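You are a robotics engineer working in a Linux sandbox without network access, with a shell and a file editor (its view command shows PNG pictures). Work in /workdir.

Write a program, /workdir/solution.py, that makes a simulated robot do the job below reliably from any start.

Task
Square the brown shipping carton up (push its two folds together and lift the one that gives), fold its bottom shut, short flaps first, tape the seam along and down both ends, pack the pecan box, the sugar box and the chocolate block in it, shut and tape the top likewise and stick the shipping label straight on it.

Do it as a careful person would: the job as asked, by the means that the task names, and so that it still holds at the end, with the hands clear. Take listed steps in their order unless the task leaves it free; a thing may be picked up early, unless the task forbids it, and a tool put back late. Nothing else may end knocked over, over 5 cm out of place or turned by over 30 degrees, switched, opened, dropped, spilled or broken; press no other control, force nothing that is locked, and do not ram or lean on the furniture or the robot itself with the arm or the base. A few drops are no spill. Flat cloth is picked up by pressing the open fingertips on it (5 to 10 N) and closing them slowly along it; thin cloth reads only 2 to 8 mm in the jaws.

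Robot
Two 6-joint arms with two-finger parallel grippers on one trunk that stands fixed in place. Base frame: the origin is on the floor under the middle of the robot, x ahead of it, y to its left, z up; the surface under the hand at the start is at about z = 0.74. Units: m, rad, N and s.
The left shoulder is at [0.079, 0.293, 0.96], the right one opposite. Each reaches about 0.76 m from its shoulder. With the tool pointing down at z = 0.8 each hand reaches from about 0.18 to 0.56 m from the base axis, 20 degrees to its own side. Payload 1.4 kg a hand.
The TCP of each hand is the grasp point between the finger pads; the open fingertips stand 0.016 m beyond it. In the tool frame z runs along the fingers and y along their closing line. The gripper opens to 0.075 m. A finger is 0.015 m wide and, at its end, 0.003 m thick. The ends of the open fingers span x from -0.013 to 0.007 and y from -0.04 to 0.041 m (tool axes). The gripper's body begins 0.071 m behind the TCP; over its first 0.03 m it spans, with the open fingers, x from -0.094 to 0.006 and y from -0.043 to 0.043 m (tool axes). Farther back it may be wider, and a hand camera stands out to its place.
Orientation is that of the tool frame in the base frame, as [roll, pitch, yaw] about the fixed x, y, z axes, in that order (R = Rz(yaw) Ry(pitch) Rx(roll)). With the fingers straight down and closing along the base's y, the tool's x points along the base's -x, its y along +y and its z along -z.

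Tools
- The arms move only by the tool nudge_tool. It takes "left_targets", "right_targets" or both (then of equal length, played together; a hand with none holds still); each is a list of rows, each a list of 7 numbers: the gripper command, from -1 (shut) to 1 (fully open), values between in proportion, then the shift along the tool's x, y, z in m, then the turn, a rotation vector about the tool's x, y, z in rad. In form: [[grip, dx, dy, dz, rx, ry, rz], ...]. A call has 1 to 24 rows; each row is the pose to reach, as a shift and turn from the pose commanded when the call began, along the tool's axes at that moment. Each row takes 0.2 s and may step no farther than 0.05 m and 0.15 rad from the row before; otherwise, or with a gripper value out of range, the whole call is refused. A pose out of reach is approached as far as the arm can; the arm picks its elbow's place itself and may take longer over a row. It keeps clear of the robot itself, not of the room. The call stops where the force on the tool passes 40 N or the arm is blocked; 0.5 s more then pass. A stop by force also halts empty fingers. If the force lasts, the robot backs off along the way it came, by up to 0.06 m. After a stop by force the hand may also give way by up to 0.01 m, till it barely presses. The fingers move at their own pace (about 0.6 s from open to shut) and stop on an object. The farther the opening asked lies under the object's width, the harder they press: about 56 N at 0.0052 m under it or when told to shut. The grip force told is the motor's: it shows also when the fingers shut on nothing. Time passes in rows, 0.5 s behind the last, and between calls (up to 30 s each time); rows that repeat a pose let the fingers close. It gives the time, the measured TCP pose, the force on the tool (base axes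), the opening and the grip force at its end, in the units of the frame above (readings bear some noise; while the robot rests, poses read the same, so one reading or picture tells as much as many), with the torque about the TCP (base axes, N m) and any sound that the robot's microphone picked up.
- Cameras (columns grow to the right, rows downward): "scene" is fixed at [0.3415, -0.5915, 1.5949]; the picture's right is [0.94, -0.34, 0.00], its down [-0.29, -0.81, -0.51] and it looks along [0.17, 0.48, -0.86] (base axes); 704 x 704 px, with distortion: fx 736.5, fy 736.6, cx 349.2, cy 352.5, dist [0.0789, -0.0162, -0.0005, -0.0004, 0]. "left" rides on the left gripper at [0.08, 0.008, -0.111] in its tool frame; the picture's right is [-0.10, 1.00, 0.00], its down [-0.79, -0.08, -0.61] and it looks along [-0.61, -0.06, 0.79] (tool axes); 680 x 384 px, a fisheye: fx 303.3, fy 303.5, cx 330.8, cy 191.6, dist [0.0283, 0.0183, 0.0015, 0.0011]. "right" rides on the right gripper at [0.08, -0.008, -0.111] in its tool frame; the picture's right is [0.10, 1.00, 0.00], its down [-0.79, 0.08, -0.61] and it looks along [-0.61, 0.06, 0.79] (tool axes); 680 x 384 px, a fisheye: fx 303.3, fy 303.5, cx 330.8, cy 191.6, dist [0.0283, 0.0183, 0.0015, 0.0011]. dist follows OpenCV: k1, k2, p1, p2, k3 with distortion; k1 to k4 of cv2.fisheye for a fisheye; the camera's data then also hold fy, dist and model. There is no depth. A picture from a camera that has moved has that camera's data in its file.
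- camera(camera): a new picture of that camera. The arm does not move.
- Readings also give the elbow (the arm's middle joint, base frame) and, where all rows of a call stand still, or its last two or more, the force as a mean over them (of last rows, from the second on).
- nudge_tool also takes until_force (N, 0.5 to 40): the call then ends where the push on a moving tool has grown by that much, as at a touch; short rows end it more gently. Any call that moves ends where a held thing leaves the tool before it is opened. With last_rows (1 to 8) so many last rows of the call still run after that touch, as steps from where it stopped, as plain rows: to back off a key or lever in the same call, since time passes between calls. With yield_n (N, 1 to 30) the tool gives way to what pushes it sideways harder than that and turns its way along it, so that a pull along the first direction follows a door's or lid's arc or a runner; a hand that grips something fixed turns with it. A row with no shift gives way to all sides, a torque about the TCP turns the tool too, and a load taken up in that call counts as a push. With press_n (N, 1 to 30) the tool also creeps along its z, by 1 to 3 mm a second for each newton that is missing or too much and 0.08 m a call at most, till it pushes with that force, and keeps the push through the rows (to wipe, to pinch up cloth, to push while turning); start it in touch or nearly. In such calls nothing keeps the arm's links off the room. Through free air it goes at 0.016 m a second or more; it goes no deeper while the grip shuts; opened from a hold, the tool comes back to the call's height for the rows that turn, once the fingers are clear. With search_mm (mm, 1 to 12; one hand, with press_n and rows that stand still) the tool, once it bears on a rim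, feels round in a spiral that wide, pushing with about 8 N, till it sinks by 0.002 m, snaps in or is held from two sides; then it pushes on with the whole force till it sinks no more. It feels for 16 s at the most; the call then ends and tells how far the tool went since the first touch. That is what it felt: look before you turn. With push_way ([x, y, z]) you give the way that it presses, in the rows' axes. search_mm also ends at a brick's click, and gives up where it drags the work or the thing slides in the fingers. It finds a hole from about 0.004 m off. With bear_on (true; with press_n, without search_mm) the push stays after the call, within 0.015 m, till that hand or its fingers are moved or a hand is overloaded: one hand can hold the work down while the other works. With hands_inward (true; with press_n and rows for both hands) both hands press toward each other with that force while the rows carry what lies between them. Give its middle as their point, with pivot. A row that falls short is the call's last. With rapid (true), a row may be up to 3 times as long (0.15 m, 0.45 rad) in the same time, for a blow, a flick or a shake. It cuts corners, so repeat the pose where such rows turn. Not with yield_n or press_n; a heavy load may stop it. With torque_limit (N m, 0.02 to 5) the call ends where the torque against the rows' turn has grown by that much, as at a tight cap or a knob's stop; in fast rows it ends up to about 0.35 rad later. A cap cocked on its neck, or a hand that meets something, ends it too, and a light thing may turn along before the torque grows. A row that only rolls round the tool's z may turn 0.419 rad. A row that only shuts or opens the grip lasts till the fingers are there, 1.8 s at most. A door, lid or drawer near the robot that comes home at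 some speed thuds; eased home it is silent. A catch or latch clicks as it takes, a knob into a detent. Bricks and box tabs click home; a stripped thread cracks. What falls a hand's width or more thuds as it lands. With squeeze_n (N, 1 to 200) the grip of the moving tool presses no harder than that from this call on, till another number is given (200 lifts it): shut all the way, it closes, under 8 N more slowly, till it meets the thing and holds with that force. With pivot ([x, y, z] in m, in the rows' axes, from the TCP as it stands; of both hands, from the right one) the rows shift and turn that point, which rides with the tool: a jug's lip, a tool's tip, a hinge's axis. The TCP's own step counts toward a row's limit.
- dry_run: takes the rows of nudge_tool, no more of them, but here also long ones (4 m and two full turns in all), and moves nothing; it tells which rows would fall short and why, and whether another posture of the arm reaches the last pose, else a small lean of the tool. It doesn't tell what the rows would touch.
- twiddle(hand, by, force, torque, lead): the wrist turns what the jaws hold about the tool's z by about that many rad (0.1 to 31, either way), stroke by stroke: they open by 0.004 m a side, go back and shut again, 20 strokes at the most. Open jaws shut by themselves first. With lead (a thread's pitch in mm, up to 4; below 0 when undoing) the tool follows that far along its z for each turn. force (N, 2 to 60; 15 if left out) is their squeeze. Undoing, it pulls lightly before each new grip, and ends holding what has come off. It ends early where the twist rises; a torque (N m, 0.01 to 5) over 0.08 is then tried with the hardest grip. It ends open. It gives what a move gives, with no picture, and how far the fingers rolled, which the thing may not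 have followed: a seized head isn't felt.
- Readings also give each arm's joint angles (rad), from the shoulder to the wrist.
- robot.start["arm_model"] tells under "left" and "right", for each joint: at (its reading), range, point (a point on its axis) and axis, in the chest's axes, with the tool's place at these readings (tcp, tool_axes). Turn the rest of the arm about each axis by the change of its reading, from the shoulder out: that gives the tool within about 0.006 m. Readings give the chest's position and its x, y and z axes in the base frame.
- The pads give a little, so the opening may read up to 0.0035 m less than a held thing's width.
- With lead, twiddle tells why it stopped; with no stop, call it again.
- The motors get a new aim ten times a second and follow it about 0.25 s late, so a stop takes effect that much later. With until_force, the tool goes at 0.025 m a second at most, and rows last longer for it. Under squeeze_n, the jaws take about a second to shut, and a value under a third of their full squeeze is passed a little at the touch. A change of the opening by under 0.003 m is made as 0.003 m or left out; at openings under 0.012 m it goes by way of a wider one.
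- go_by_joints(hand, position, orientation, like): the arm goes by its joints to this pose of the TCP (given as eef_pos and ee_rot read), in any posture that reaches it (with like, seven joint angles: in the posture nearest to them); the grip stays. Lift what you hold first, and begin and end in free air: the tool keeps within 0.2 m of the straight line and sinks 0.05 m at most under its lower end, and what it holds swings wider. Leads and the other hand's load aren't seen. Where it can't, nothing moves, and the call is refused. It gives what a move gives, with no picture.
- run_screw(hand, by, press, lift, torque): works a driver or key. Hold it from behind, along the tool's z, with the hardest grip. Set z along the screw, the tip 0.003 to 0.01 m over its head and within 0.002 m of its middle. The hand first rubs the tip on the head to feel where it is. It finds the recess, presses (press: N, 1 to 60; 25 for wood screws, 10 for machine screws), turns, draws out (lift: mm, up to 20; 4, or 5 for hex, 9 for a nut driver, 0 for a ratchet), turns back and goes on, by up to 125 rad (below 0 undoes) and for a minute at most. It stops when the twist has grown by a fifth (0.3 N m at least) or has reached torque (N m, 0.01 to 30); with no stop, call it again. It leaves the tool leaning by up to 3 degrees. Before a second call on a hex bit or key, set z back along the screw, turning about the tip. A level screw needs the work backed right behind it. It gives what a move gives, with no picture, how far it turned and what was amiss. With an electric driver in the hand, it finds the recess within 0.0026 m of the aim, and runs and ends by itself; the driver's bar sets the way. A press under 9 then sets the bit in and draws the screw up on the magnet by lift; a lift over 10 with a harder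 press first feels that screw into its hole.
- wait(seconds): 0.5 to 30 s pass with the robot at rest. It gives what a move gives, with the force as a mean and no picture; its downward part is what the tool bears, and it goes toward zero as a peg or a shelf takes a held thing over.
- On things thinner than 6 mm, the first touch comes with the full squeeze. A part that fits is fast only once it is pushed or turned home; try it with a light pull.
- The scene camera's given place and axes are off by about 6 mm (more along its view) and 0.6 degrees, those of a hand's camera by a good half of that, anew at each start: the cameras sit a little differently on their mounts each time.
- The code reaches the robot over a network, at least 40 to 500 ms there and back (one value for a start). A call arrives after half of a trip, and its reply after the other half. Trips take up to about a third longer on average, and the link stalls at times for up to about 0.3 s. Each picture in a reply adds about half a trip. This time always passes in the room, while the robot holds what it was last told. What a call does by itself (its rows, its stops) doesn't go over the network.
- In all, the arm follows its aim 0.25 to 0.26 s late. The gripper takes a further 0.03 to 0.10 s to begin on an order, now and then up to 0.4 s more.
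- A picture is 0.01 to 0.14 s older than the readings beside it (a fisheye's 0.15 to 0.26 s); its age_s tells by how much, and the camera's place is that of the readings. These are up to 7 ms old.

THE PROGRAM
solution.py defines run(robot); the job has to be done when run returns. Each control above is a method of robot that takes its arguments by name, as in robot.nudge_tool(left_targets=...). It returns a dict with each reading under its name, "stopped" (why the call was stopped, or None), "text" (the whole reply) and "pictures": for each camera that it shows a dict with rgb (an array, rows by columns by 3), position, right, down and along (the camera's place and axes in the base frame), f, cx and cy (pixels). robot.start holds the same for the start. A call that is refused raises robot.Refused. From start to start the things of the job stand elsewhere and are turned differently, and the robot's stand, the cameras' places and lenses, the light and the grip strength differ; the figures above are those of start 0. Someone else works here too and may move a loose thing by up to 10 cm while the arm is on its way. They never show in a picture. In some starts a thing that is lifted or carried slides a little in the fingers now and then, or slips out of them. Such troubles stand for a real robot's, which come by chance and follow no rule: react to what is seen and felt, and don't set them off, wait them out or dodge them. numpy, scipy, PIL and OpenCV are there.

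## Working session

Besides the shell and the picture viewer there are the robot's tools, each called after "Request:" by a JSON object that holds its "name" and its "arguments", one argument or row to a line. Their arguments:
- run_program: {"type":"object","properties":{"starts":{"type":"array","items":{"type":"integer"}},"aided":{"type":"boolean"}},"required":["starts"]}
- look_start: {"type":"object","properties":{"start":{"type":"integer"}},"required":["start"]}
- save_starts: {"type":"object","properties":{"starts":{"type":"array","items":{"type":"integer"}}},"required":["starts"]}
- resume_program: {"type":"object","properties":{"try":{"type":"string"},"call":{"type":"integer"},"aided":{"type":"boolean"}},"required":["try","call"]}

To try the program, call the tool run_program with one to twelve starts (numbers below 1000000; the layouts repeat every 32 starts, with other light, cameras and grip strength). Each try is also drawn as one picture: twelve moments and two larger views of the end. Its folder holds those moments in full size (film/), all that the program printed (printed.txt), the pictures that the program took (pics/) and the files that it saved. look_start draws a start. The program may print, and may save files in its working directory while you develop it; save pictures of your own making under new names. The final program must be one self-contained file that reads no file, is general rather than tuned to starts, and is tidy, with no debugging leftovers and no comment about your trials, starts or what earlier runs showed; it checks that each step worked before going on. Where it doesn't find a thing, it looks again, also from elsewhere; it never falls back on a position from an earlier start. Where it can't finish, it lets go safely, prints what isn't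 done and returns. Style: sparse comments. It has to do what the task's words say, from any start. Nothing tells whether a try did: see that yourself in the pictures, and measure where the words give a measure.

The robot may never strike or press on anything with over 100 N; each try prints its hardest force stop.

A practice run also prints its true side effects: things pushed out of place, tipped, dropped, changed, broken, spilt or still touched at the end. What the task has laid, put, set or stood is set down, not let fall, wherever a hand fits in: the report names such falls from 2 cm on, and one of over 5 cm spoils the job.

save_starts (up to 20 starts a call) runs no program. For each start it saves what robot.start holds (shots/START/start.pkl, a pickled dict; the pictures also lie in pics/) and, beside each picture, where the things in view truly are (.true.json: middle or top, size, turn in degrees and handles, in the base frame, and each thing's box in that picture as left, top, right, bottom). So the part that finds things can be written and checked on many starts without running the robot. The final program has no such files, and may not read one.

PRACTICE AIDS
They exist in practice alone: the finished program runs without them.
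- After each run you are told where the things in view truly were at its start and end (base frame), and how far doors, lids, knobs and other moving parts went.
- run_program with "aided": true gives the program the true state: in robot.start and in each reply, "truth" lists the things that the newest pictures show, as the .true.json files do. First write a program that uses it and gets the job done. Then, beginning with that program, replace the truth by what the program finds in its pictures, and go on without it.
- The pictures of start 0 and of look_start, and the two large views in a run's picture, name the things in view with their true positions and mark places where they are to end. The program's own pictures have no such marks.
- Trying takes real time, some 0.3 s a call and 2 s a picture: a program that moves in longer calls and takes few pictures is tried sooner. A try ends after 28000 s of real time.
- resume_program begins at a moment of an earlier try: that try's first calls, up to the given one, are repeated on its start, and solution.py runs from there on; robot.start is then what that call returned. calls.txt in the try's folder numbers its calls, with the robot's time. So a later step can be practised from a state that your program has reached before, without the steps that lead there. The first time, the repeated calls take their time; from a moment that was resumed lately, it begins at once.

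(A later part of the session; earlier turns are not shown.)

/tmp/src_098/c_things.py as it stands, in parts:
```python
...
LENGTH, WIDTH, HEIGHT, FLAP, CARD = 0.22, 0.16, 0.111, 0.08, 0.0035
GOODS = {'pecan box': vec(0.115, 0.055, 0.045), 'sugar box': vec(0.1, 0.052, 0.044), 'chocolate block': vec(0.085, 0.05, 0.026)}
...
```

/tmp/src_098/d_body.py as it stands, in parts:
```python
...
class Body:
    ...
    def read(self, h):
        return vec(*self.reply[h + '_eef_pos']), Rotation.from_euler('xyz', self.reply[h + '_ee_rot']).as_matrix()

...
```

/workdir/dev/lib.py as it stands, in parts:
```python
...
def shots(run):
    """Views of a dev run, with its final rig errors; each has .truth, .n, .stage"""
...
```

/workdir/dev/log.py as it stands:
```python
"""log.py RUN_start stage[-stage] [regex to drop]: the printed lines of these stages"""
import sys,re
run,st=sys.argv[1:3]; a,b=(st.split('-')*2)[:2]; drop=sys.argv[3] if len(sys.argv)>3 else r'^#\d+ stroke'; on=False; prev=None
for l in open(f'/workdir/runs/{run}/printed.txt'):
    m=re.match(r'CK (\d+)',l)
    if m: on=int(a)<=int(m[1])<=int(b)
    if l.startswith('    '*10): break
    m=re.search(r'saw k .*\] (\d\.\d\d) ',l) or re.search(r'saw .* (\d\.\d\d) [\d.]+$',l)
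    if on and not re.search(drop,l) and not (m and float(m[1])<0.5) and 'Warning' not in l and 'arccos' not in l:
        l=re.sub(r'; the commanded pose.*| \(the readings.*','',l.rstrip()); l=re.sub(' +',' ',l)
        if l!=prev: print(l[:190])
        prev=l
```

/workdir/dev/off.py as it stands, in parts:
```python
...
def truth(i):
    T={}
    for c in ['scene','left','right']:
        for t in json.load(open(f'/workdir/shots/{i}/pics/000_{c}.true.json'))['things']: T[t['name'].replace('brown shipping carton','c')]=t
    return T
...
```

View /tmp/a.png

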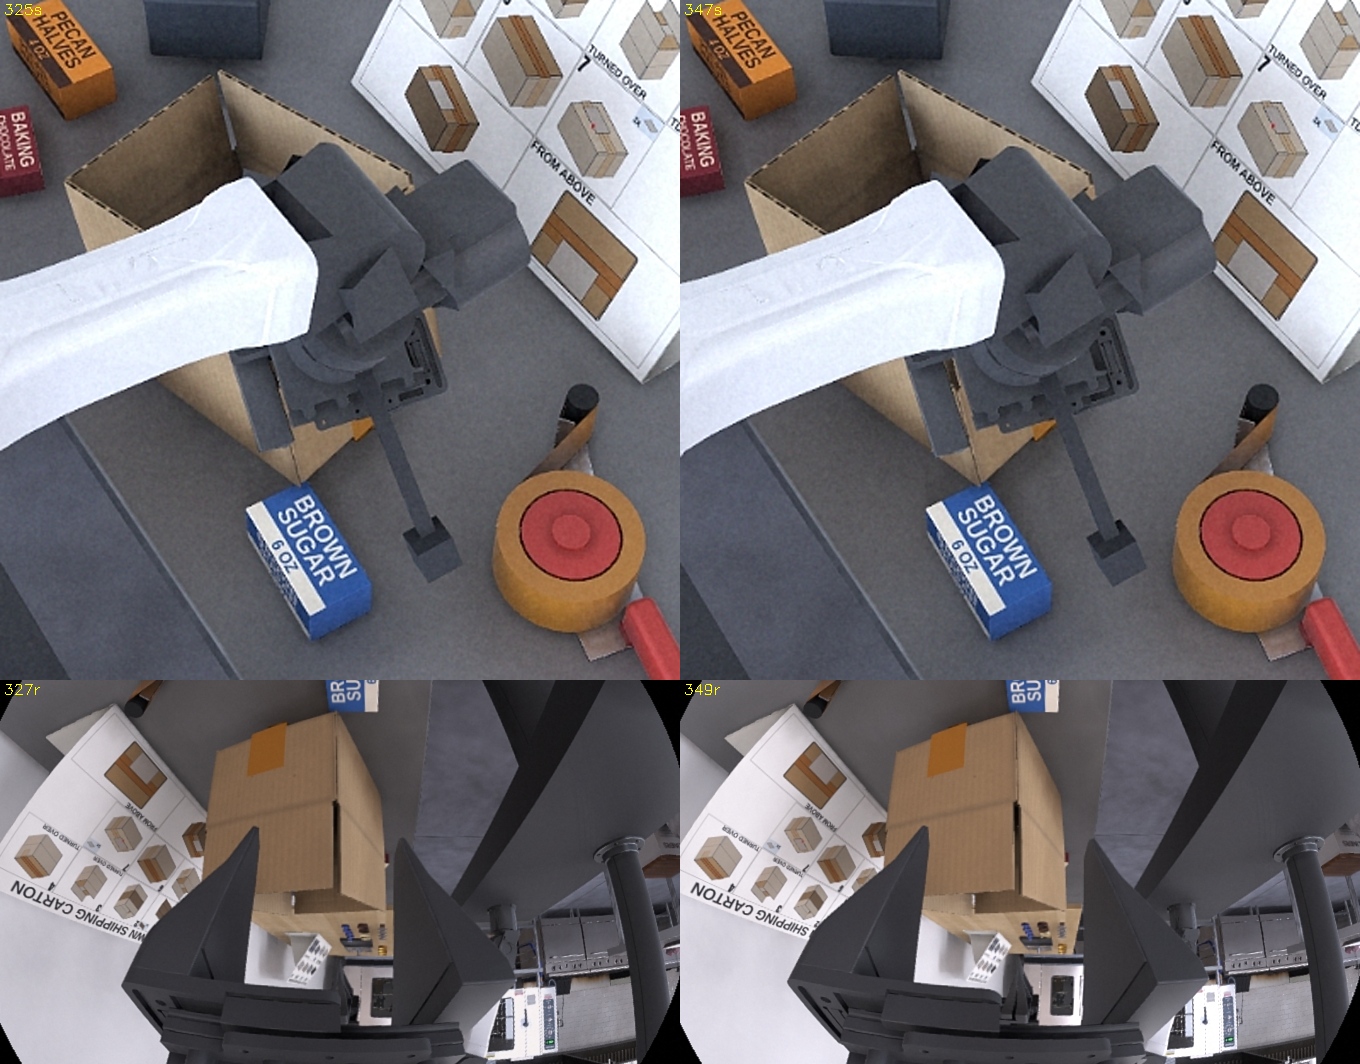

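```bash
cd /workdir; python3 - <<'E'
exec(open('/workdir/dev/lib.py').read())
S,T=shots('098_start24')
for s in S:
    if s.n in (37,276,303,325):
        for k,t in s.truth.items():
            if 'sugar' in k or (s.n in(303,) and 'wall' in k): print(s.n,k,t)
print(GOODS, WIDTH, LENGTH, HEIGHT if 'HEIGHT' in globals() else '')
E
sed -n 40,70p dev/lib.py; cat src/c_things.py
```

```text
276 sugar box {'name': 'sugar box', 'centre': [0.363, -0.224, 0.762], 'size': [0.1, 0.052, 0.044], 'yaw': -95.0, 'tilt': 0, 'foot_top_z': [0.74, 0.784]}
303 sugar box {'name': 'sugar box', 'centre': [0.363, -0.224, 0.762], 'size': [0.1, 0.052, 0.044], 'yaw': -95.0, 'tilt': 0, 'foot_top_z': [0.74, 0.784]}
303 c left wall {'name': 'brown shipping carton left wall', 'centre': [0.463, -0.152, 0.841], 'moves': 'turns', 'axis': [0.04, -0.2, -0.98], 'pivot': [0.54, -0.132, 0.84], 'now': 87.6, 'shut_open': [90.0, 0.0]}
303 c right wall {'name': 'brown shipping carton right wall', 'centre': [0.422, 0.064, 0.796], 'moves': 'turns', 'axis': [0.04, -0.2, -0.98], 'pivot': [0.345, 0.044, 0.797], 'now': 87.6, 'shut_open': [90.0, 0.0]}
303 c back wall {'name': 'brown shipping carton back wall', 'centre': [0.522, -0.026, 0.818], 'moves': 'turns', 'axis': [0.04, -0.2, -0.98], 'pivot': [0.501, 0.079, 0.796], 'now': 92.4, 'shut_open': [90.0, 0.0]}
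325 sugar box {'name': 'sugar box', 'centre': [0.363, -0.224, 0.762], 'size': [0.1, 0.052, 0.044], 'yaw': -95.0, 'tilt': 0, 'foot_top_z': [0.74, 0.784]}
{'pecan box': array([0.115, 0.055, 0.045]), 'sugar box': array([0.1  , 0.052, 0.044]), 'chocolate block': array([0.085, 0.05 , 0.026])} 0.16 0.22 0.111
KEEP=False
def shots(run):
    """Views of a dev run, with its final rig errors; each has .truth, .n, .stage"""
    d=sorted(glob.glob(f'/workdir/runs/{run}*'))[0]; S,err=pickle.load(open(d+'/shots.pkl','rb')); rig=Rig(); rig.error=err.copy(); out=[]
    files=[f for f in sorted(glob.glob(d+'/pics/*.png')) if not f.split('/')[-1].startswith('000')]
    files=sorted(files,key=lambda f:int(f.split("/")[-1].split("_")[0]))[-len(S):]; assert all(m["name"] in f for m,f in zip(S,files))
    class Lazy:
        def __init__(s,m,f): s.m,s.f=m,f; s.__dict__.update(n=m['n'],name=m['name'],stage=m['stage'],truth=m['truth'])
        def __call__(s):
            m=s.m; KEEP or rig.greys.update({m['name']:[np.median([x['grey'] for x in S if x['name']==m['name']][:15],0)]}); R=m['told'][1]
            pic=dict(rgb=np.array(Image.open(s.f).convert('RGB')),position=m['told'][0],right=R[:,0],down=R[:,1],along=R[:,2],f=m['f'][0],fy=m['f'][1],cx=m['c'][0],cy=m['c'][1],dist=m['k'],model='fisheye' if m['fisheye'] else '')
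            v=View(m['name'],pic,m['read'],m['hands'],rig); v.truth,v.n,v.stage=m['truth'],m['n'],m['stage']; return v
    return [Lazy(m,f) for m,f in zip(S,files)],rig
# ---------------------------------------------------------------- the things

LENGTH, WIDTH, HEIGHT, FLAP, CARD = 0.22, 0.16, 0.111, 0.08, 0.0035
GOODS = {'pecan box': vec(0.115, 0.055, 0.045), 'sugar box': vec(0.1, 0.052, 0.044), 'chocolate block': vec(0.085, 0.05, 0.026)}
LABEL = vec(0.114, 0.076, 0.001)
FEEDER_TOP = TABLE + 0.075
GUN_HEIGHT = TABLE + 0.029
ROLL, ROLLER, GUN_MIDDLE, GUN_WEIGHT = vec(0.0305, 0.009, 0), vec(0.1415, -0.051, 0), vec(0.029, 0.003, 0), 4.4


class Kind(NamedTuple):
    """What a thing looks like: boxes by colour to search for and to fit the outline of, and boxes to keep off."""
    patches: dict
    edges: dict
    solid: list


def disc(centre, radius, height, n=6):
    return [box(centre, [1.98 * radius, 1.98 * radius * np.tan(np.pi / 2 / n), height], Rz(180 * i / n)) for i in range(n)]


def flat_carton():
    """y runs from the right fold to the left one."""
    plates = [box([0, y, TABLE + z], [HEIGHT + 2 * FLAP - 2 * CARD * (wide == WIDTH), wide, CARD], Rx(rise))
              for y, z, wide, rise in ((0.08, 0.002, LENGTH, 0), (0.11, 0.008, WIDTH, -2), (-0.11, 0.005, WIDTH, -2), (-0.08, 0.011, LENGTH, 0))]
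    return Kind({'card': plates}, {'warm': plates}, [box([0, 0, TABLE + 0.006], [HEIGHT + 2 * FLAP, LENGTH + WIDTH, 0.012])])


def packet(size, patches, edge):
    whole = [box([0, 0, TABLE + size[2] / 2], size)]
    return Kind(dict.fromkeys(patches, whole), {edge: whole}, whole)


def gun(z=0.0):
    """Lying on its side, x runs from the handle to the roller."""
    handle, hub = [box([-0.091, -0.017, z], [0.125, 0.022, 0.03])], disc(ROLL + (z + 0.0245) * Z, 0.037, 0.002)
    return Kind({'red': handle + hub[::2]}, {'red': handle + hub, 'warm': handle + disc(ROLL + z * Z, 0.054, 0.048)},
                [*handle, box(ROLL + z * Z, [0.108, 0.108, 0.058]), box([0.11, -0.035, z], [0.087, 0.056, 0.056])])


def feeder():
    """The label lies about the origin, and its free end stands out toward -x."""
    body, white = box([0.026, 0, TABLE + 0.037], [0.118, 0.12, 0.074]), box([-0.009, 0, FEEDER_TOP], LABEL - 0.018 * X)
    return Kind({'white': [white], 'slate': [box([0.03, y, TABLE + 0.04], [0.1, 0.012, 0.06]) for y in (-0.052, 0.052)]},
                {'white': [white]}, [body, box([0, 0, FEEDER_TOP], LABEL)])


def leaflet():
    """It leans back from the middle of its foot."""
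    def spots(places, size):
        return placed([box([0, y, z], size) for y, z in places], TABLE * Z, Ry(30))
    drawings = [*itertools.product((0.15, 0.05, -0.05), (0.227, 0.137)), (-0.15, 0.23), (0.1, 0.05), (-0.1, 0.06)]
    blanks = [(-0.15, 0.14), (0, 0.05), (0.18, 0.05), (-0.18, 0.05)]
    sheet = spots([(0, 0.15)], [0.002, 0.42, 0.3])
    return Kind({'warm': spots(drawings, [0.002, 0.05, 0.05]), 'white': spots(blanks, [0.002, 0.05, 0.07])}, {'white': sheet}, sheet)


KINDS = {'flat carton': flat_carton(), 'tape gun': gun(GUN_HEIGHT), 'label': feeder(), 'leaflet': leaflet(),
         'pecan box': packet(GOODS['pecan box'], ['orange'], 'warm'),
         'sugar box': packet(GOODS['sugar box'], ['blue', 'blue or white'], 'blue or white'),
         'chocolate block': packet(GOODS['chocolate block'], ['red'], 'warm or white')}


def stood(boxes, place):
    return placed(boxes, vec(place[0], place[1], 0), Rz(place[2]))


def on_table(parts):
    """The shape of rigid parts that stand at (x, y, yaw)."""
    return lambda place: {colour: stood(boxes, place) for colour, boxes in parts.items()}


FLAPS = 'left', 'right', 'near', 'far'
OPEN, TUCKED, AJAR, SHUT = (0, 0, 0, 0), (90, 90, 0, 0), (90, 90, 55, 55), (90, 90, 90, 90)


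class Carton(NamedTuple):
    """The squared carton with its flaps' angles. Its axes: v across the seam, u along it, and toward the upper end."""
    c: np.ndarray
    R: np.ndarray
    upper: tuple
    lower: tuple
    skew: float = 0.0

    @property
    def v(self):
        return self.R[:, 0]

    @property
    def u(self):
        return self.R[:, 1]

    @property
    def place(self):
        yaw = heading(self.v) if abs(self.v[2]) < 0.7 else heading(self.u) - 90
        return vec(*self.c[:2], yaw)

    def at(self, v, u, z):
        """A point, from the middle of the upper end."""
        return self.c + self.R @ vec(v, u, HEIGHT / 2 + z)

    def flap(self, name, angle, end=1):
        """The middle of a flap's hinge, the way from there to its free edge, and its outer normal."""
        s, askew, up = 1 if name in ('left', 'far') else -1, self.R @ Rz(self.skew), end * self.R[:, 2]
        if name in SIDE:
            hinge, out = s * (LENGTH + CARD) / 2 * self.u + (HEIGHT / 2 - CARD) * up, s * askew[:, 1]
        else:
            hinge, out = s * (WIDTH + CARD) / 2 * askew[:, 0] + HEIGHT / 2 * up, s * self.v
        return self.c + hinge, cos(angle) * up - sin(angle) * out, cos(angle) * out + sin(angle) * up

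    def plates(self):
        boxes = []
        for name, upper, lower in zip(FLAPS, self.upper, self.lower):
            wide = WIDTH if name in SIDE else LENGTH
            hinge, d, n = self.flap(name, 0)
            boxes.append(box(hinge - d * ((hinge - self.c) @ d), [HEIGHT, wide + CARD, CARD], frame(n, d)))
            for end, angle in ((1, upper), (-1, lower)):
                hinge, d, n = self.flap(name, angle, end)
                boxes.append(box(hinge + d * FLAP / 2, [FLAP, wide, CARD], frame(n, d)))
        return boxes

    def put(self, place, tilt=None, clear=0.0):
        """The same carton at (x, y, yaw), its lowest edge this far over the table."""
        tilt = Rz(-self.place[2]) @ self.R if tilt is None else tilt
        k = self._replace(c=vec(place[0], place[1], 0), R=Rz(place[2]) @ tilt)
        lowest = min(c[2] - np.abs(R[2]) @ half for c, R, half in k.plates())
        return k._replace(c=k.c + (TABLE + clear - lowest) * Z)


def carton(place, tilt, upper, lower):
    return Carton(vec(0, 0, 0), np.eye(3), upper, lower).put(place, tilt)


STANDING, LYING, ON_END = np.eye(3), Ry(-90), Rx(-90)
```

```bash
cd /workdir; cat src/g_tape.py
```

```text
# ---------------------------------------------------------------- taping

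END, RIM = LENGTH / 2 + CARD + 0.012, 0.0135
POISED, WALL, TOP, ACROSS = (-END - 0.025, 0.02, 85), (1, 0, 1), (1, 1, 0), (1, 0, 0)
GUN_FACE = {'red': disc(ROLL + 0.0245 * Z, 0.037, 0.002, 12), 'warm': disc(ROLL, 0.054, 0.048, 12)}


def gun_grip(flipped, lean, along):
    """The tool's pose on the handle, in the gun's frame."""
    return vec(along, -0.017, 0.001), frame(vec(sin(lean), 0, -cos(lean)), X if flipped else -X)


TURNING_GRIP, TAPING_GRIP = gun_grip(False, 20, -0.072), gun_grip(True, 10, -0.056)


def holding(grip, g, G, force=np.zeros(3), weight=GUN_WEIGHT):
    """The command that holds the gun at (g, G) while its roller pushes with this force."""
    return loaded('right', g + G @ grip[0], G @ grip[1], (g + G @ ROLLER, force), (g + G @ GUN_MIDDLE, weight * Z))


def over_table(grip, place, up=0.0, weight=0.0):
    return holding(grip, vec(*place[:2], GUN_HEIGHT + up), Rz(place[2]), weight=weight)


def about_roll(a, b, t):
    """A place of the gun between two others, on a way that keeps its roll on a line."""
    ra, rb, yaw = vec(*a[:2], 0) + Rz(a[2]) @ ROLL, vec(*b[:2], 0) + Rz(b[2]) @ ROLL, a[2] + wrap(b[2] - a[2]) * t
    return ra + (rb - ra) * t - Rz(yaw) @ ROLL + yaw * Z


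def steady(k, force, off=0.0):
    """The left fingers on their flap, beside the tape's way."""
    return shove(k, 'left', 90, force, off=off, r=0.025, u=0.02, tilt=40)


def gun_axes(k, tilt):
    return frame(-k.v, -k.u * cos(tilt) - Z * sin(tilt))


def carried(grip, B):
    return np.column_stack([(B[:, :3] - grip[0]) @ grip[1], B[:, 3]])


GUN_BALLS = np.vstack([balls([-0.145, -0.017, 0], [-0.03, -0.017, 0], 7, 0.02), balls([0.08, -0.02, 0], ROLLER, 3, 0.028),
                       [[*(ROLL + Rz(a) @ X * 0.03), 0.029] for a in range(0, 360, 45)]])


class Stroke:
    """Steers the gun's roller in the carton's frame, and learns on the way how the arm falls short."""

    def __init__(self, body, k, grip, steepest=85):
        self.body, self.k, self.grip, self.steepest = body, k, grip, steepest
        self.shift, self.spin, self.twist = np.zeros(3), np.zeros(3), 0

    def axes(self, tilt):
        return Rz(self.twist) @ gun_axes(self.k, min(tilt, self.steepest))

    def pose(self, u, z, tilt, along=0.0, up=0.0):
        G = rotv(self.spin) @ self.axes(tilt)
        return holding(self.grip, self.k.at(*(vec(0, u, z) + self.shift)) - G @ ROLLER, G, along * self.k.u + up * Z)

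    def to(self, u, z, tilt, along=0.0, up=0.0, free=(1, 1, 1)):
        """Goes there, pushing along the seam and upward; free tells in which directions nothing bears on the roller."""
        self.body.go('right', self.pose(u, z, tilt, along, up), step=0.012, turn=0.06)
        p, R = self.body.pose('right')
        G = R @ self.grip[1].T
        at = self.k.R.T @ (p + G @ (ROLLER - self.grip[0]) - self.k.at(0, 0, 0))
        self.shift = np.clip(self.shift + 0.5 * (vec(0, u, z) - at) * free, -0.015, 0.015)
        self.spin = np.clip(self.spin + 0.5 * logr(self.axes(tilt) @ G.T), -0.05, 0.05)
        self.body.log_stroke(self, (u, z, tilt, along, up), at, p - G @ self.grip[0], G)  # DEV
        return at


class Taper(Folder):
    """Works the tape gun."""

    def gun_rest(self, now):
        """Where the gun can be laid down and taken up in the taping grip."""
        P, work = lattice(KINDS['tape gun'].solid, 0.02), [box([0.44, -0.01, TABLE], [0.32, 0.32, 0.2])]
        roll = vec(*self.home[:2], 0) + Rz(self.home[2]) @ ROLL

        def cost(place):
            intrusion = min(0, distance(work, P @ Rz(place[2]).T + vec(*place[:2], 0)).min())
            return 0.03 * norm((place + Rz(place[2]) @ ROLL - roll)[:2]) + 0.0001 * abs(place[2] - 75) - 0.1 * intrusion

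        def worth(place):
            yield from (self.gap(P, about_roll(now, place, t), 'tape gun') + 0.012 for t in (1, 0.75, 0.5, 0.25))
            yield from (self.can_grip(grip, place) for grip in (TAPING_GRIP, TURNING_GRIP))

        return choose([p - Rz(p[2]) @ ROLL for p in near(roll, 0.12, 0.03, (60, 75, 90))], cost, worth, 0.022)

    def close_in(self, h, name, grasp, opening, width, squeeze_n):
        """Looks once more from just over a thing, and grips it at grasp(place); False if it was not there."""
        self.travel(h, back(grasp(self.places[name]), 0.06), opening)
        if not self.still_there(name, h):
            return False
        pose = grasp(self.places[name])
        self.settle(h, back(pose, 0.05))
        self.go(h, (pose[0] + self.aim(h)[0] - back(pose, 0.05)[0], pose[1]))
        self.jaws(h, 0, squeeze_n=squeeze_n)
        self.peek('gripped %s %.4f' % (name, self.width(h)), h)  # DEV
        if abs(self.width(h) + 0.001 - width) < 0.005:
            return True
        self.withdraw(h, 0.06, opening)
        return False

    def drag(self, h, name, top, force, turns, room):
        """Slides a thing under a fingertip, in one of the directions, to where room(place) is good."""
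        place, P = self.places[name], lattice(KINDS[name].solid, 0.02)

        def worth(shift):
            yield from (self.gap(P, place + t * shift, name) + 0.012 - 0.008 * t for t in (1, 0.6, 0.3))
            yield room(place + shift)

        shift = choose([Rz(place[2] + turn) @ X * far for turn in turns for far in (0.03, 0.05, 0.07, 0.1)], lambda shift: 0.02 * norm(shift), worth, 0.012)
        start = vec(*place[:2], TABLE) + Rz(place[2]) @ top

        def way(R):
            return [touch(h, start + 0.04 * Z, R), touch(h, start, R, -force * Z), touch(h, start + shift, R, force * (0.43 * unit(shift) - Z)),
                    touch(h, start + shift, R), touch(h, start + shift + 0.04 * Z, R)]

        poses = max((way(Rz(yaw) @ Ry(-pitch) @ DOWN) for yaw in range(-120, 121, 30) for pitch in (0, 15, 30, 45)),
                    key=lambda poses: self.ease(h, poses, (name, 'table'), 0))
        self.say('drag', name, shift, choose.most, self.ease(h, poses, (name, 'table'), 0))  # DEV
        self.travel(h, poses[0], 0)
        if self.still_there(name, h):
            self.go(h, *poses[1:], step=0.01, at_once=True)
            self.note(name, place + shift)

    def grip_gun(self, grip):
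        return self.close_in('right', 'tape gun', partial(over_table, grip), 0.056, 0.022, 200)

    def can_grip(self, grip, place):
        return self.ease('right', [over_table(grip, place, up) for up in (0, 0.06)], ('table', 'tape gun'), 0.05)

    def let_gun_go(self, grip, place):
        self.go('right', over_table(grip, place, 0.004, GUN_WEIGHT), over_table(grip, place, -0.002), step=0.01)
        self.load['right'] = EMPTY
        self.note('tape gun', place)
        self.withdraw('right', 0.07, 0.056)

    def shift_gun(self, goal):
        """Takes the gun to another place on the table, just clear of it."""
        now = self.places['tape gun']
        grip = max((TURNING_GRIP, TAPING_GRIP), key=lambda grip: self.can_grip(grip, now))
        if self.can_grip(grip, now) < -0.003:
            self.drag('right', 'tape gun', ROLL + 0.055 * Z, 13, range(0, 360, 30),
                      lambda place: max(self.can_grip(grip, place) for grip in (TURNING_GRIP, TAPING_GRIP)))
        elif self.grip_gun(grip):
            way = [about_roll(self.places['tape gun'], goal, t) for t in between(0, 1, 9)]
            way = way[:1] + list(itertools.takewhile(lambda p: margin('right', [over_table(grip, p, 0.01)]) > 0.05, way[1:]))
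            self.go('right', *(over_table(grip, p, 0.008, GUN_WEIGHT) for p in way))
            self.let_gun_go(grip, way[-1])

    def take_gun(self, pose):
        """Picks the gun up, brings it to pose(grip), and gives the grip in which it is found to sit."""
        for attempt in range(8):
            place, grip = self.find('tape gun', ['right']), TAPING_GRIP
            try:
                if self.can_grip(grip, place) < 0.007 + 0.001 * attempt * (attempt % 2):
                    self.shift_gun(self.gun_rest(place))
                elif self.grip_gun(grip):
                    self.rest = self.places['tape gun']
                    del self.world['tape gun']
                    self.load['right'] = carried(grip, GUN_BALLS)
                    self.go('right', over_table(grip, self.rest, 0.06, GUN_WEIGHT))
                    self.travel('right', pose(grip))
                    grip = self.gun_in_hand(grip)
                    if norm(logr(grip[1] @ TAPING_GRIP[1].T)) < rad(12):
                        return grip
                    self.lay_gun(grip)
            except Trouble as trouble:
                print(trouble)
                self.failed('gun', trouble)  # DEV
                self.lay_gun(grip)
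        raise Trouble('the tape gun cannot be picked up')

    def gun_in_hand(self, grip):
        p, R = self.pose('right')

        def slid(v):
            return grip[0] + v[:3], Ry(v[3]) @ grip[1]

        def shape(v):
            G = R @ slid(v)[1].T
            return {colour: placed(boxes, p - G @ slid(v)[0], G) for colour, boxes in GUN_FACE.items()}

        values, share, _ = fit([self.shoot('right')], shape, np.zeros(4), vec(0.008, 0.002, 0.003, 4), reach=(60, 40, 20, 10, 5, 3), step=0.004)
        self.say('in hand', values, share, _)  # DEV
        return slid(values) if share > 0.5 else grip

    def sight_roller(self, k, grip):
        """The carton as it stands to the roller, by the camera of the hand that holds the flaps."""
        (p, R), view = self.pose('right'), self.shoot('left')
        roller = p + R @ grip[1].T @ (ROLLER - grip[0])

        def moved(v):
            return k._replace(c=k.c + v[:3], R=k.R @ rotv(v[3:]))

        values, share, _ = fit([view], lambda v: {'warm': moved(v).plates()}, np.zeros(6), np.repeat([0.008, 0.03], 3), reach=(30, 20, 12, 6, 3), step=0.008)
        aside, found, _ = fit([view], lambda v: {'orange': [box(roller + v[0] * k.v, [0.048, 0.024, 0.024], k.R)]}, [0], [0.015], reach=(30, 15, 6, 3), step=0.005)
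        off = moved(values).R.T @ (roller + aside[0] * k.v - moved(values).c) - k.R.T @ (roller - k.c)
        self.say('sighted', off, aside, share, found)  # DEV
        return k._replace(c=k.c - k.R @ np.clip(off * (0.8, 0, 0.6), -0.02, 0.02)) if share > 0.55 and found > 0.35 else k

    def lay_gun(self, grip):
        """Lays the gun back, if the hand still has it."""
        with suppress(Slipped):
            if len(self.load['right']):
                self.travel('right', over_table(grip, self.rest, 0.06, GUN_WEIGHT))
                return self.let_gun_go(grip, self.rest)
        self.withdraw('right', 0.04, 0.06)

    def start_strip(self, stroke):
        """Presses the tape onto the far end and rolls it up to the edge; it rips off the roll once it has taken."""
        for force in (6, 9, 12):
            for off in (0.02, 0.015):
                stroke.to(-END - off, -0.046, 85)
            self.heard = ''
            for z, along, up in ((-0.046, 2, 0.3), (-0.046, force, 0.3), (-0.03, force, 0.7)):
                stroke.to(-END, z, 85, along, up, WALL)
                if along > 2 and up < 0.5: self.peek_gun(stroke.k)  # DEV
            if 'rip' in self.heard:
                for z, along in ((-0.012, force), (-0.005, 1)):
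                    stroke.to(-END, z, 85, along, 0.7, WALL)
                return force
            stroke.to(-END - 0.02, -0.03, 85)
        stroke.to(*POISED)
        raise Trouble('the tape does not take')

    def run_strip(self, stroke, force):
        """Rolls the tape along the seam, while the left hand makes way and holds its flap."""
        k = stroke.k
        stroke.to(-END, RIM + 0.009, 85, 0.3, 0.7, ACROSS)
        if stroke.to(-0.103, RIM + 0.006, 85, 0.7, 0.5)[1] < -0.11:
            stroke.to(-0.1, RIM + 0.012, 85, 0.7, 0.5)
        for u, down in ((-0.103, 2), (-0.103, force), (-0.09, force)):
            stroke.to(u, RIM, 85, 0.6, -down, TOP)
        self.go('left', span(k, 0, 0.04, 0, 0.015))
        self.go('left', span(k, 0.05, 0.06, 0, 0.03), opening=0)
        self.go('left', steady(k, 0, 0.02), steady(k, 15))
        felt = [stroke.to(u, RIM, np.interp(u, [-0.095, 0.1], [80, 42]), 0.7, -force, TOP)[2] for u in between(-0.07, 0.1, 6)]
        self.peek_gun(k)  # DEV
        stroke.to(0.11, RIM, 40, 0.7, -1, TOP)
        stroke.k = k._replace(c=k.c + np.clip(felt[-1] - RIM, -0.012, 0.008) * Z)
        stroke.to(END + 0.01, RIM, 40, 0.7, -0.3, ACROSS)
        self.go('left', steady(k, 20))

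    def end_strip(self, stroke):
        """Rolls the tape down the near end. It takes only where the roller lies flat on the wall, which turns a little under the push."""
        stroke.to(END + 0.008, -0.011, 40, 0.5, -0.7)
        for stroke.twist, force in ((3, 5), (8, 6.5), (-2, 6.5)):
            for z, along in ((-0.011, 2), (-0.012, force)):
                stroke.to(END, z, 40, -along, -0.6, WALL)
            for z in (-0.03, -0.048):
                self.heard = ''
                stroke.to(END, z, 40, -force, -0.6, WALL)
                self.peek_gun(stroke.k)  # DEV
            if self.heard:
                return

    def cut_strip(self, stroke):
        self.heard = ''
        for tilt in range(45, 76, 5):
            stroke.to(END - 0.004, -0.048, tilt, -4, -0.5, WALL)
            if 'snap' in self.heard:
                break
        for u, z in ((END + 0.02, -0.048), (END + 0.04, -0.04), (END + 0.04, 0.05)):
            stroke.to(u, z, tilt)

    def tape(self):
        """Runs a strip up the far end, along the seam and down the near end, and cuts it."""
        k = self.carton
        steepest = next((tilt for tilt in (85, 81, 77) if margin('right', [Stroke(self, k, TAPING_GRIP, tilt).pose(*POISED)]) > 0.06), 73)
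        grip = self.take_gun(lambda grip: Stroke(self, k, grip, steepest).pose(*POISED))
        try:
            self.approach(('left', span(k, 0, 0.03, 0, 0.065), 0.075))
            self.go('left', span(k, 0, 0.03, 0, 0.03), span(k, 0, 0.03, 15), step=0.008)
            self.peek('spanned')  # DEV
            stroke = Stroke(self, k, grip, steepest)
            stroke.to(*POISED)
            stroke.k = self.sight_roller(k._replace(upper=SHUT), grip)
            self.run_strip(stroke, self.start_strip(stroke))
            self.end_strip(stroke)
            self.cut_strip(stroke)
            self.expect(k._replace(upper=SHUT))
        finally:
            self.lay_gun(grip)
        self.go('left', steady(k, 0, 0.05))

    def taped(self):
        """Whether the last pictures show tape all along the seam and down the near end."""
        k, seen = self.carton, []
        spots = [(u, CARD / 2) for u in between(-0.1, 0.1, 9)] + [(LENGTH / 2 + CARD, z) for z in (-0.012, -0.025)]
        P = np.array([k.at(v, u, z) for v in (-0.06, 0.06, -0.005, 0.005) for u, z in spots])
        for view in self.views:
            uv = view.project(P)
            shown = view.inside(uv) & ~view.hidden(P) & (struck(view.p, P, [box(k.c, [WIDTH, LENGTH, HEIGHT - CARD], k.R)]) > 1)
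            card, seam = np.where(shown, view.sample('tint', uv), np.nan).reshape(2, -1)
            if np.isfinite(card).any():
                seen.append(seam - np.nanmedian(card))
        tint = np.fmax.reduce(seen, initial=np.nan)
        self.say('taped', (np.nan_to_num(tint, nan=9.99) * 100).round().astype(int))  # DEV
        return (tint < 0.03).sum() < 2 and (tint > 0.03).sum() > 3

    def seam_spot(self):
        """Where the carton is to stand for taping."""
        def worth(place):
            k = self.carton.put(place)
            stroke = Stroke(self, k, TAPING_GRIP)
            poses = [stroke.pose(*step) for step in (POISED, (-END - 0.02, -0.046, 85), (END, -0.05, 40), (END + 0.04, -0.04, 55))]
            far_side = lattice([box([0, -0.2, k.at(0, 0, 0.055)[2]], [0.06, 0.12, 0.11])], 0.03)
            yield self.gap(np.vstack([RING, far_side]), place, 'carton')
            yield self.ease('right', poses, ('carton', 'table', 'tape gun'), 0.022) + 0.005
            yield self.ease('left', [astride(k), span(k, 0, 0.03, 15), steady(k, 15)], ('carton', 'table'), ASTRIDE) + 0.005

        return choose(near(SEAM_PLACE, 0.06, 0.01, (0, -4, 4, -8, 8, 16)), lambda p: norm((p - SEAM_PLACE) * (1.5, 1, 0.002)) / 8, worth, 0.015)

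    def seal(self):
        if min(self.carton.upper[2:]) < 40:
            self.swivel(self.seam_spot())
            self.checkpoint('swivelled')  # DEV
            self.fold_long()
        self.checkpoint('held')  # DEV
        k = self.carton._replace(upper=AJAR)
        with self.handling(k._replace(upper=SHUT), k, flaps=(1, 1, 10, 10)):
            self.tape()
        taped = self.taped()
        self.expect(self.carton._replace(upper=SHUT if taped else AJAR))
        if 'tape gun' not in self.world:
            with suppress(Trouble):
                self.bring_gun(self.rest, 0.05, 40)
        if not taped:
            raise Trouble('the tape does not cover the seam')

    def bring_gun(self, goal, off=0.02, turned=12):
        for _ in range(7):
            place = self.find('tape gun', ['right'])
            if norm(place[:2] - goal[:2]) < off and abs(wrap(place[2] - goal[2])) < turned:
                return
            try:
                self.shift_gun(goal)
            except Trouble as trouble:
                print(trouble)
                self.failed('gun', trouble)  # DEV
                self.withdraw('right', 0.06, 0.06)
        raise Trouble('the tape gun is not back in its place')
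```

```bash
cd /workdir; python3 dev/log.py 098_start26 10 "shoved|saw k" | cut -c1-200 | head -120
```

```text
CK 10 call 509 time 973 real 2312
#518 lugged c(410 21 797) y53 th87 fb90 lb90 lt92 rt81
#518 l(370 -42 896) F[ 0 0 -1] f[-2 3 -1] r(285 -248 985) F[0 0 0] f[1 0 0]
CK 10swivelled call 526 time 998 real 2376
CK 10held call 563 time 1069 real 2519
#566 saw tape gu (543 -393 59) e(16 19 2) 0.92 1.3
#569 saw tape gu (549 -390 60) e(22 22 3) 0.95 1.2
#574 gripped tape gun 0.0217 c(412 19 797) y52 th87 bt53 ft53 lt92 rt90
#574 l(293 232 983) F[0 1 1] f[0 0 0] r(536 -445 755) F[ 0 0 -1] f[ 0 -1 1]
#577 off right 45
#579 in hand [-0. -0.001 0.003 -1.753] 0.955 0.264
#586 spanned c(412 19 797) y52 th87 bt90 fb90 ft90 lb90 lt92 rb90 rt90
#586 l(387 42 856) F[ 2 0 -17] f[ 0 1 17] r(559 -61 1070) F[1 0 4] f[ 0 1 -4]
#587 stroke [-0.15 0.02 85. 0. 0. ] e (-1 2 -3) F [-0.6 -0.3 0.1]
#588 sighted [-0.008 -0.003 0.01 ] [-0.009] 0.727 0.233
#589 stroke [-0.146 -0.046 85. 0. 0. ] e (2 -1 8) F [ 1.4 -0.3 -1.9]
#590 stroke [-0.14 -0.046 85. 0. 0. ] e (1 -2 4) F [ 1.5 -0.2 -1.8]
#591 stroke [-0.126 -0.046 85. 2. 0.3 ] e (0 7 -3) F [ 0.4 1.3 -0.4]
#592 stroke [-0.126 -0.046 85. 6. 0.3 ] e (-1 11 -4) F [ 0.4 4.8 -0.5] rip
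#593 roller true (-7 -126 -41) b85 s1 est (-1 -115 -50) c(412 19 797) y52 th87 bt90 fb90 ft90 lt92 rt90
#594 stroke [-0.126 -0.03 85. 6. 0.7 ] e (2 11 0) F [-0.6 4.9 0.5] rip
#595 stroke [-0.126 -0.012 85. 6. 0.7 ] e (1 10 -1) F [-0.9 4.8 0.5] rip
#596 stroke [-0.126 -0.005 85. 1. 0.7 ] e (1 10 3) F [-0. -0. -0.5]
#597 stroke [-0.126 0.022 85. 0.3 0.7 ] e (2 2 2) F [-0.5 -0.2 0.2]
#598 stroke [-0.103 0.02 85. 0.7 0.5 ] e (-1 10 1) F [ 0.2 -0.4 -0.4]
#599 stroke [-0.103 0.014 85. 0.6 -2. ] e (-10 12 -8) F [ 0.7 -0.2 -1.8]
#600 stroke [-0.103 0.014 85. 0.6 -6. ] e (-13 9 -10) F [ 2.9 0.1 -7.2]
#601 stroke [-0.09 0.014 85. 0.6 -6. ] e (-1 -3 -10) F [ 1.6 0.1 -6.7] rip
#605 stroke [-0.07 0.014 75.128 0.7 -6. ] e (4 -7 -9) F [ 0.1 0.5 -5.5] rip
#606 stroke [-0.036 0.014 68.503 0.7 -6. ] e (3 -4 -9) F [-0.3 0.6 -5.3] rip
#607 stroke [-0.002 0.014 61.877 0.7 -6. ] e (0 -3 -8) F [ 0.4 0.3 -6. ] rip
#608 stroke [ 0.032 0.014 55.251 0.7 -6. ] e (-1 -3 -8) F [ 1. 0. -6.3] rip
#609 stroke [ 0.066 0.014 48.626 0.7 -6. ] e (1 -3 -7) F [ 0.5 0.3 -6. ] rip
#610 stroke [ 0.1 0.014 42. 0.7 -6. ] e (1 -1 -7) F [ 0.3 0.4 -5.3] rip
#611 roller true (-3 94 14) b40 s2 est (1 99 7) c(412 19 797) y52 th87 bt90 fb90 ft90 lt92 rt90
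#612 stroke [ 0.11 0.014 40. 0.7 -1. ] e (2 -2 -5) F [ 0.9 -0.1 -1. ]
#613 stroke [ 0.136 0.014 40. 0.7 -0.3 ] e (-17 -31 1) F [ 3.9 0.4 -1.3]
#615 stroke [ 0.134 -0.011 40. 0.5 -0.7 ] e (2 -33 25) F [ 3.7 0.6 -4.9]
#616 stroke [ 0.126 -0.011 40. -2. -0.6 ] e (6 -27 25) F [ 1. 0.6 -5.7]
#617 stroke [ 0.126 -0.012 40. -5. -0.6 ] e (-4 -42 26) F [-0.2 -0.9 -6.1] rip
#618 stroke [ 0.126 -0.03 40. -5. -0.6 ] e (-1 -49 44) F [ 0.3 -0.5 -7.9]
#619 roller true (-9 75 14) b31 s1 est (-1 77 14) c(412 19 797) y52 th87 bt90 fb90 ft90 lt92 rt90
#620 stroke [ 0.126 -0.048 40. -5. -0.6 ] e (4 -52 61) F [ 0.2 -0.4 -10.4]
#621 roller true (-6 72 14) b29 s1 est (4 73 13) c(412 19 797) y52 th87 bt90 fb90 ft90 lt92 rt90
#622 stroke [ 0.126 -0.011 40. -2. -0.6 ] e (12 -24 25) F [-0.6 1.3 -5.3] rip
#623 stroke [ 0.126 -0.012 40. -6.5 -0.6 ] e (-16 -59 25) F [ 0.5 -1.4 -5.5] rip
#624 stroke [ 0.126 -0.03 40. -6.5 -0.6 ] e (-9 -68 42) F [ 1.1 -1.1 -7.6]
#625 roller true (-15 56 14) b28 s0 est (-9 58 12) c(412 19 797) y52 th87 bt90 fb90 ft90 lt92 rt90
#626 stroke [ 0.126 -0.048 40. -6.5 -0.6 ] e (-1 -73 60) F [ 0.8 -0.7 -10.2] rip
#627 roller true (-9 50 14) b26 s0 est (-1 52 12) c(412 19 797) y52 th87 bt90 fb90 ft90 lt92 rt90
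#628 stroke [ 0.122 -0.048 45. -4. -0.5 ] e (20 -61 61) F [-0.2 2.2 -9.5] rip
#629 stroke [ 0.122 -0.048 50. -4. -0.5 ] e (21 -57 62) F [-0. 1.9 -9.5]
#630 stroke [ 0.122 -0.048 55. -4. -0.5 ] e (23 -53 62) F [-0.3 1.9 -8.6]
#631 stroke [ 0.122 -0.048 60. -4. -0.5 ] e (23 -49 62) F [-0.4 1.5 -8.1]
#632 stroke [ 0.122 -0.048 65. -4. -0.5 ] e (30 -48 62) F [ 0.1 1.2 -7.8]
#633 stroke [ 0.122 -0.048 70. -4. -0.5 ] e (37 -47 62) F [ 1.8 0.8 -8.9]
#634 stroke [ 0.122 -0.048 75. -4. -0.5 ] e (43 -46 62) F [ 2. 0.8 -8.8]
#635 stroke [ 0.146 -0.048 75. 0. 0. ] e (-5 18 -7) F [-0.9 -0.1 -0.1] snap
#636 stroke [ 0.166 -0.04 75. 0. 0. ] e (-12 6 -13) F [-1.1 -0.2 1.2]
#637 stroke [ 0.166 0.05 75. 0. 0. ] e (-17 0 -19) F [-0.6 -0.2 2. ]
#650 taped [ 14 14 999 9 10 11 12 12 13 -5 -4 14 14 14 9 10 10 11 12 12 -5 -4]
shut and tape the top: the tape does not cover the seam
#650 work:2124 seal:1820
CK 10held call 657 time 1224 real 2888
#660 saw tape gu (549 -398 60) e(17 20 3) 0.89 1.3
#663 saw tape gu (555 -395 60) e(23 23 3) 0.97 1.2
#668 gripped tape gun 0.0217 c(412 19 797) y52 th87 bt90 ft90 lt92 rt90
#668 l(281 255 1034) F[0 0 1] f[-1 0 -1] r(543 -451 754) F[ 0 0 -1] f[-2 1 0]
#671 off right 45
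#673 in hand [-0.001 -0.001 0.003 -1.13 ] 0.953 0.256
#680 spanned c(412 19 797) y52 th87 bt90 fb90 ft90 lt92 rb90 rt90
#680 l(375 54 856) F[ 6 -2 -22] f[-3 3 22] r(559 -60 1070) F[1 0 4] f[ 0 -1 -4]
#681 stroke [-0.15 0.02 85. 0. 0. ] e (1 0 -2) F [-0.7 -0.3 -0.3]
#682 sighted [-0.003 -0. 0.009] [-0.005] 0.691 0.133
#683 stroke [-0.146 -0.046 85. 0. 0. ] e (0 0 7) F [ 2. -0.4 -2.2]
#684 stroke [-0.14 -0.046 85. 0. 0. ] e (0 0 3) F [ 1.7 -0.4 -2. ]
#685 stroke [-0.126 -0.046 85. 2. 0.3 ] e (1 6 -2) F [ 0.5 1.2 -0.7]
#686 stroke [-0.126 -0.046 85. 6. 0.3 ] e (0 10 -2) F [ 1. 4.7 -1.3] rip
#687 roller true (-4 -125 -39) b85 s0 est (0 -115 -48) c(412 19 797) y52 th87 bt90 fb90 ft90 lt92 rb90 rt90
#688 stroke [-0.126 -0.03 85. 6. 0.7 ] e (0 10 -2) F [0. 4.9 0. ] rip
#689 stroke [-0.126 -0.012 85. 6. 0.7 ] e (2 10 -1) F [-0.7 4.8 0.4] rip
#690 stroke [-0.126 -0.005 85. 1. 0.7 ] e (1 8 4) F [ 0.5 -0. -1. ]
#691 stroke [-0.126 0.022 85. 0.3 0.7 ] e (3 3 2) F [-0.5 -0.4 0.1]
#692 stroke [-0.103 0.02 85. 0.7 0.5 ] e (-1 9 0) F [-0.1 -0.3 -0.2]
#693 stroke [-0.103 0.014 85. 0.6 -2. ] e (-11 11 -9) F [ 0.6 -0.1 -1.5]
#694 stroke [-0.103 0.014 85. 0.6 -6. ] e (-8 7 -10) F [ 1.1 0.2 -5.7] rip
#695 stroke [-0.09 0.014 85. 0.6 -6. ] e (-1 -4 -10) F [ 0.6 0.2 -6. ]
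#699 stroke [-0.07 0.014 75.128 0.7 -6. ] e (2 -4 -10) F [ 0.2 0.5 -5.6] rip
#700 stroke [-0.036 0.014 68.503 0.7 -6. ] e (2 -4 -9) F [ 0.1 0.5 -5.6] rip
#701 stroke [-0.002 0.014 61.877 0.7 -6. ] e (-1 -1 -9) F [ 2.2 -0.5 -7.6] rip
#702 stroke [ 0.032 0.014 55.251 0.7 -6. ] e (0 -4 -8) F [ 1. 0. -6.4] rip
#703 stroke [ 0.066 0.014 48.626 0.7 -6. ] e (1 -4 -8) F [ 0.7 0.3 -6.2] rip
#704 stroke [ 0.1 0.014 42. 0.7 -6. ] e (1 -2 -7) F [ 0.1 0.6 -5.3] rip
#705 roller true (-1 95 14) b39 s1 est (1 98 7) c(413 19 797) y52 th87 bt90 fb90 ft90 lt92 rb90 rt90
#706 stroke [ 0.11 0.014 40. 0.7 -1. ] e (5 3 -5) F [ 0.8 -0.4 -1.2]
#707 stroke [ 0.136 0.014 40. 0.7 -0.3 ] e (-16 -30 1) F [ 3.5 0.4 -1.3]
#709 stroke [ 0.134 -0.011 40. 0.5 -0.7 ] e (0 -32 25) F [ 4.3 0. -5.1]
#710 stroke [ 0.126 -0.011 40. -2. -0.6 ] e (9 -25 25) F [ 0.3 0.7 -5.7]
#711 stroke [ 0.126 -0.012 40. -5. -0.6 ] e (-6 -44 26) F [ 0. -1.1 -6.2] rip
#712 stroke [ 0.126 -0.03 40. -5. -0.6 ] e (-2 -50 44) F [ 0.6 -0.8 -7.7]
#713 roller true (-6 76 14) b31 s0 est (-2 75 14) c(413 19 797) y52 th87 bt90 fb90 ft90 lt92 rb90 rt90
#714 stroke [ 0.126 -0.048 40. -5. -0.6 ] e (4 -55 60) F [ 0.2 -0.3 -10.3]
#715 roller true (-3 71 14) b29 s0 est (4 71 12) c(413 19 797) y52 th87 bt90 fb90 ft90 lt92 rb90 rt90
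#716 stroke [ 0.126 -0.011 40. -2. -0.6 ] e (12 -24 25) F [ 0. 0.9 -6. ] rip
#717 stroke [ 0.126 -0.012 40. -6.5 -0.6 ] e (-17 -61 25) F [ 0.4 -1.3 -5.3] rip
#718 stroke [ 0.126 -0.03 40. -6.5 -0.6 ] e (-9 -71 43) F [ 0.1 -0.3 -6.9] rip
#719 roller true (-12 56 13) b28 s0 est (-9 55 13) c(413 19 797) y52 th87 bt90 fb90 ft90 lt92 rb90 rt90
#720 stroke [ 0.126 -0.048 40. -6.5 -0.6 ] e (-1 -77 60) F [ 0.2 -0. -9.6] rip
#721 roller true (-7 47 13) b26 s0 est (-1 48 12) c(413 19 797) y52 th87 bt90 fb90 ft90 lt92 rb90 rt90
#722 stroke [ 0.122 -0.048 45. -4. -0.5 ] e (21 -61 61) F [ 1. 1.4 -9.9] rip
#723 stroke [ 0.122 -0.048 50. -4. -0.5 ] e (22 -58 62) F [ 0.5 1.5 -9.5]
#724 stroke [ 0.122 -0.048 55. -4. -0.5 ] e (22 -55 62) F [-0.4 1.7 -8.7]
#725 stroke [ 0.122 -0.048 60. -4. -0.5 ] e (22 -55 62) F [-1.3 2.1 -7.7]
#726 stroke [ 0.122 -0.048 65. -4. -0.5 ] e (28 -54 61) F [ 0.8 1.2 -8.2]
#727 stroke [ 0.122 -0.048 70. -4. -0.5 ] e (36 -50 61) F [ 1.7 0.8 -8.8]
#728 stroke [ 0.122 -0.048 75. -4. -0.5 ] e (44 -51 61) F [ 1.1 1. -8.1]
#729 stroke [ 0.146 -0.048 75. 0. 0. ] e (2 12 6) F [ 2.7 0.4 -4.6] snap
#730 stroke [ 0.166 -0.04 75. 0. 0. ] e (-14 6 -12) F [ 1.1 -0.2 -1.6]
#731 stroke [ 0.166 0.05 75. 0. 0. ] e (-6 3 -10) F [-1.2 -0.3 1. ]
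#744 taped [14 14 15 9 10 11 11 13 13 -5 -4 14 14 14 9 10 10 11 12 13 -5 -4]
```

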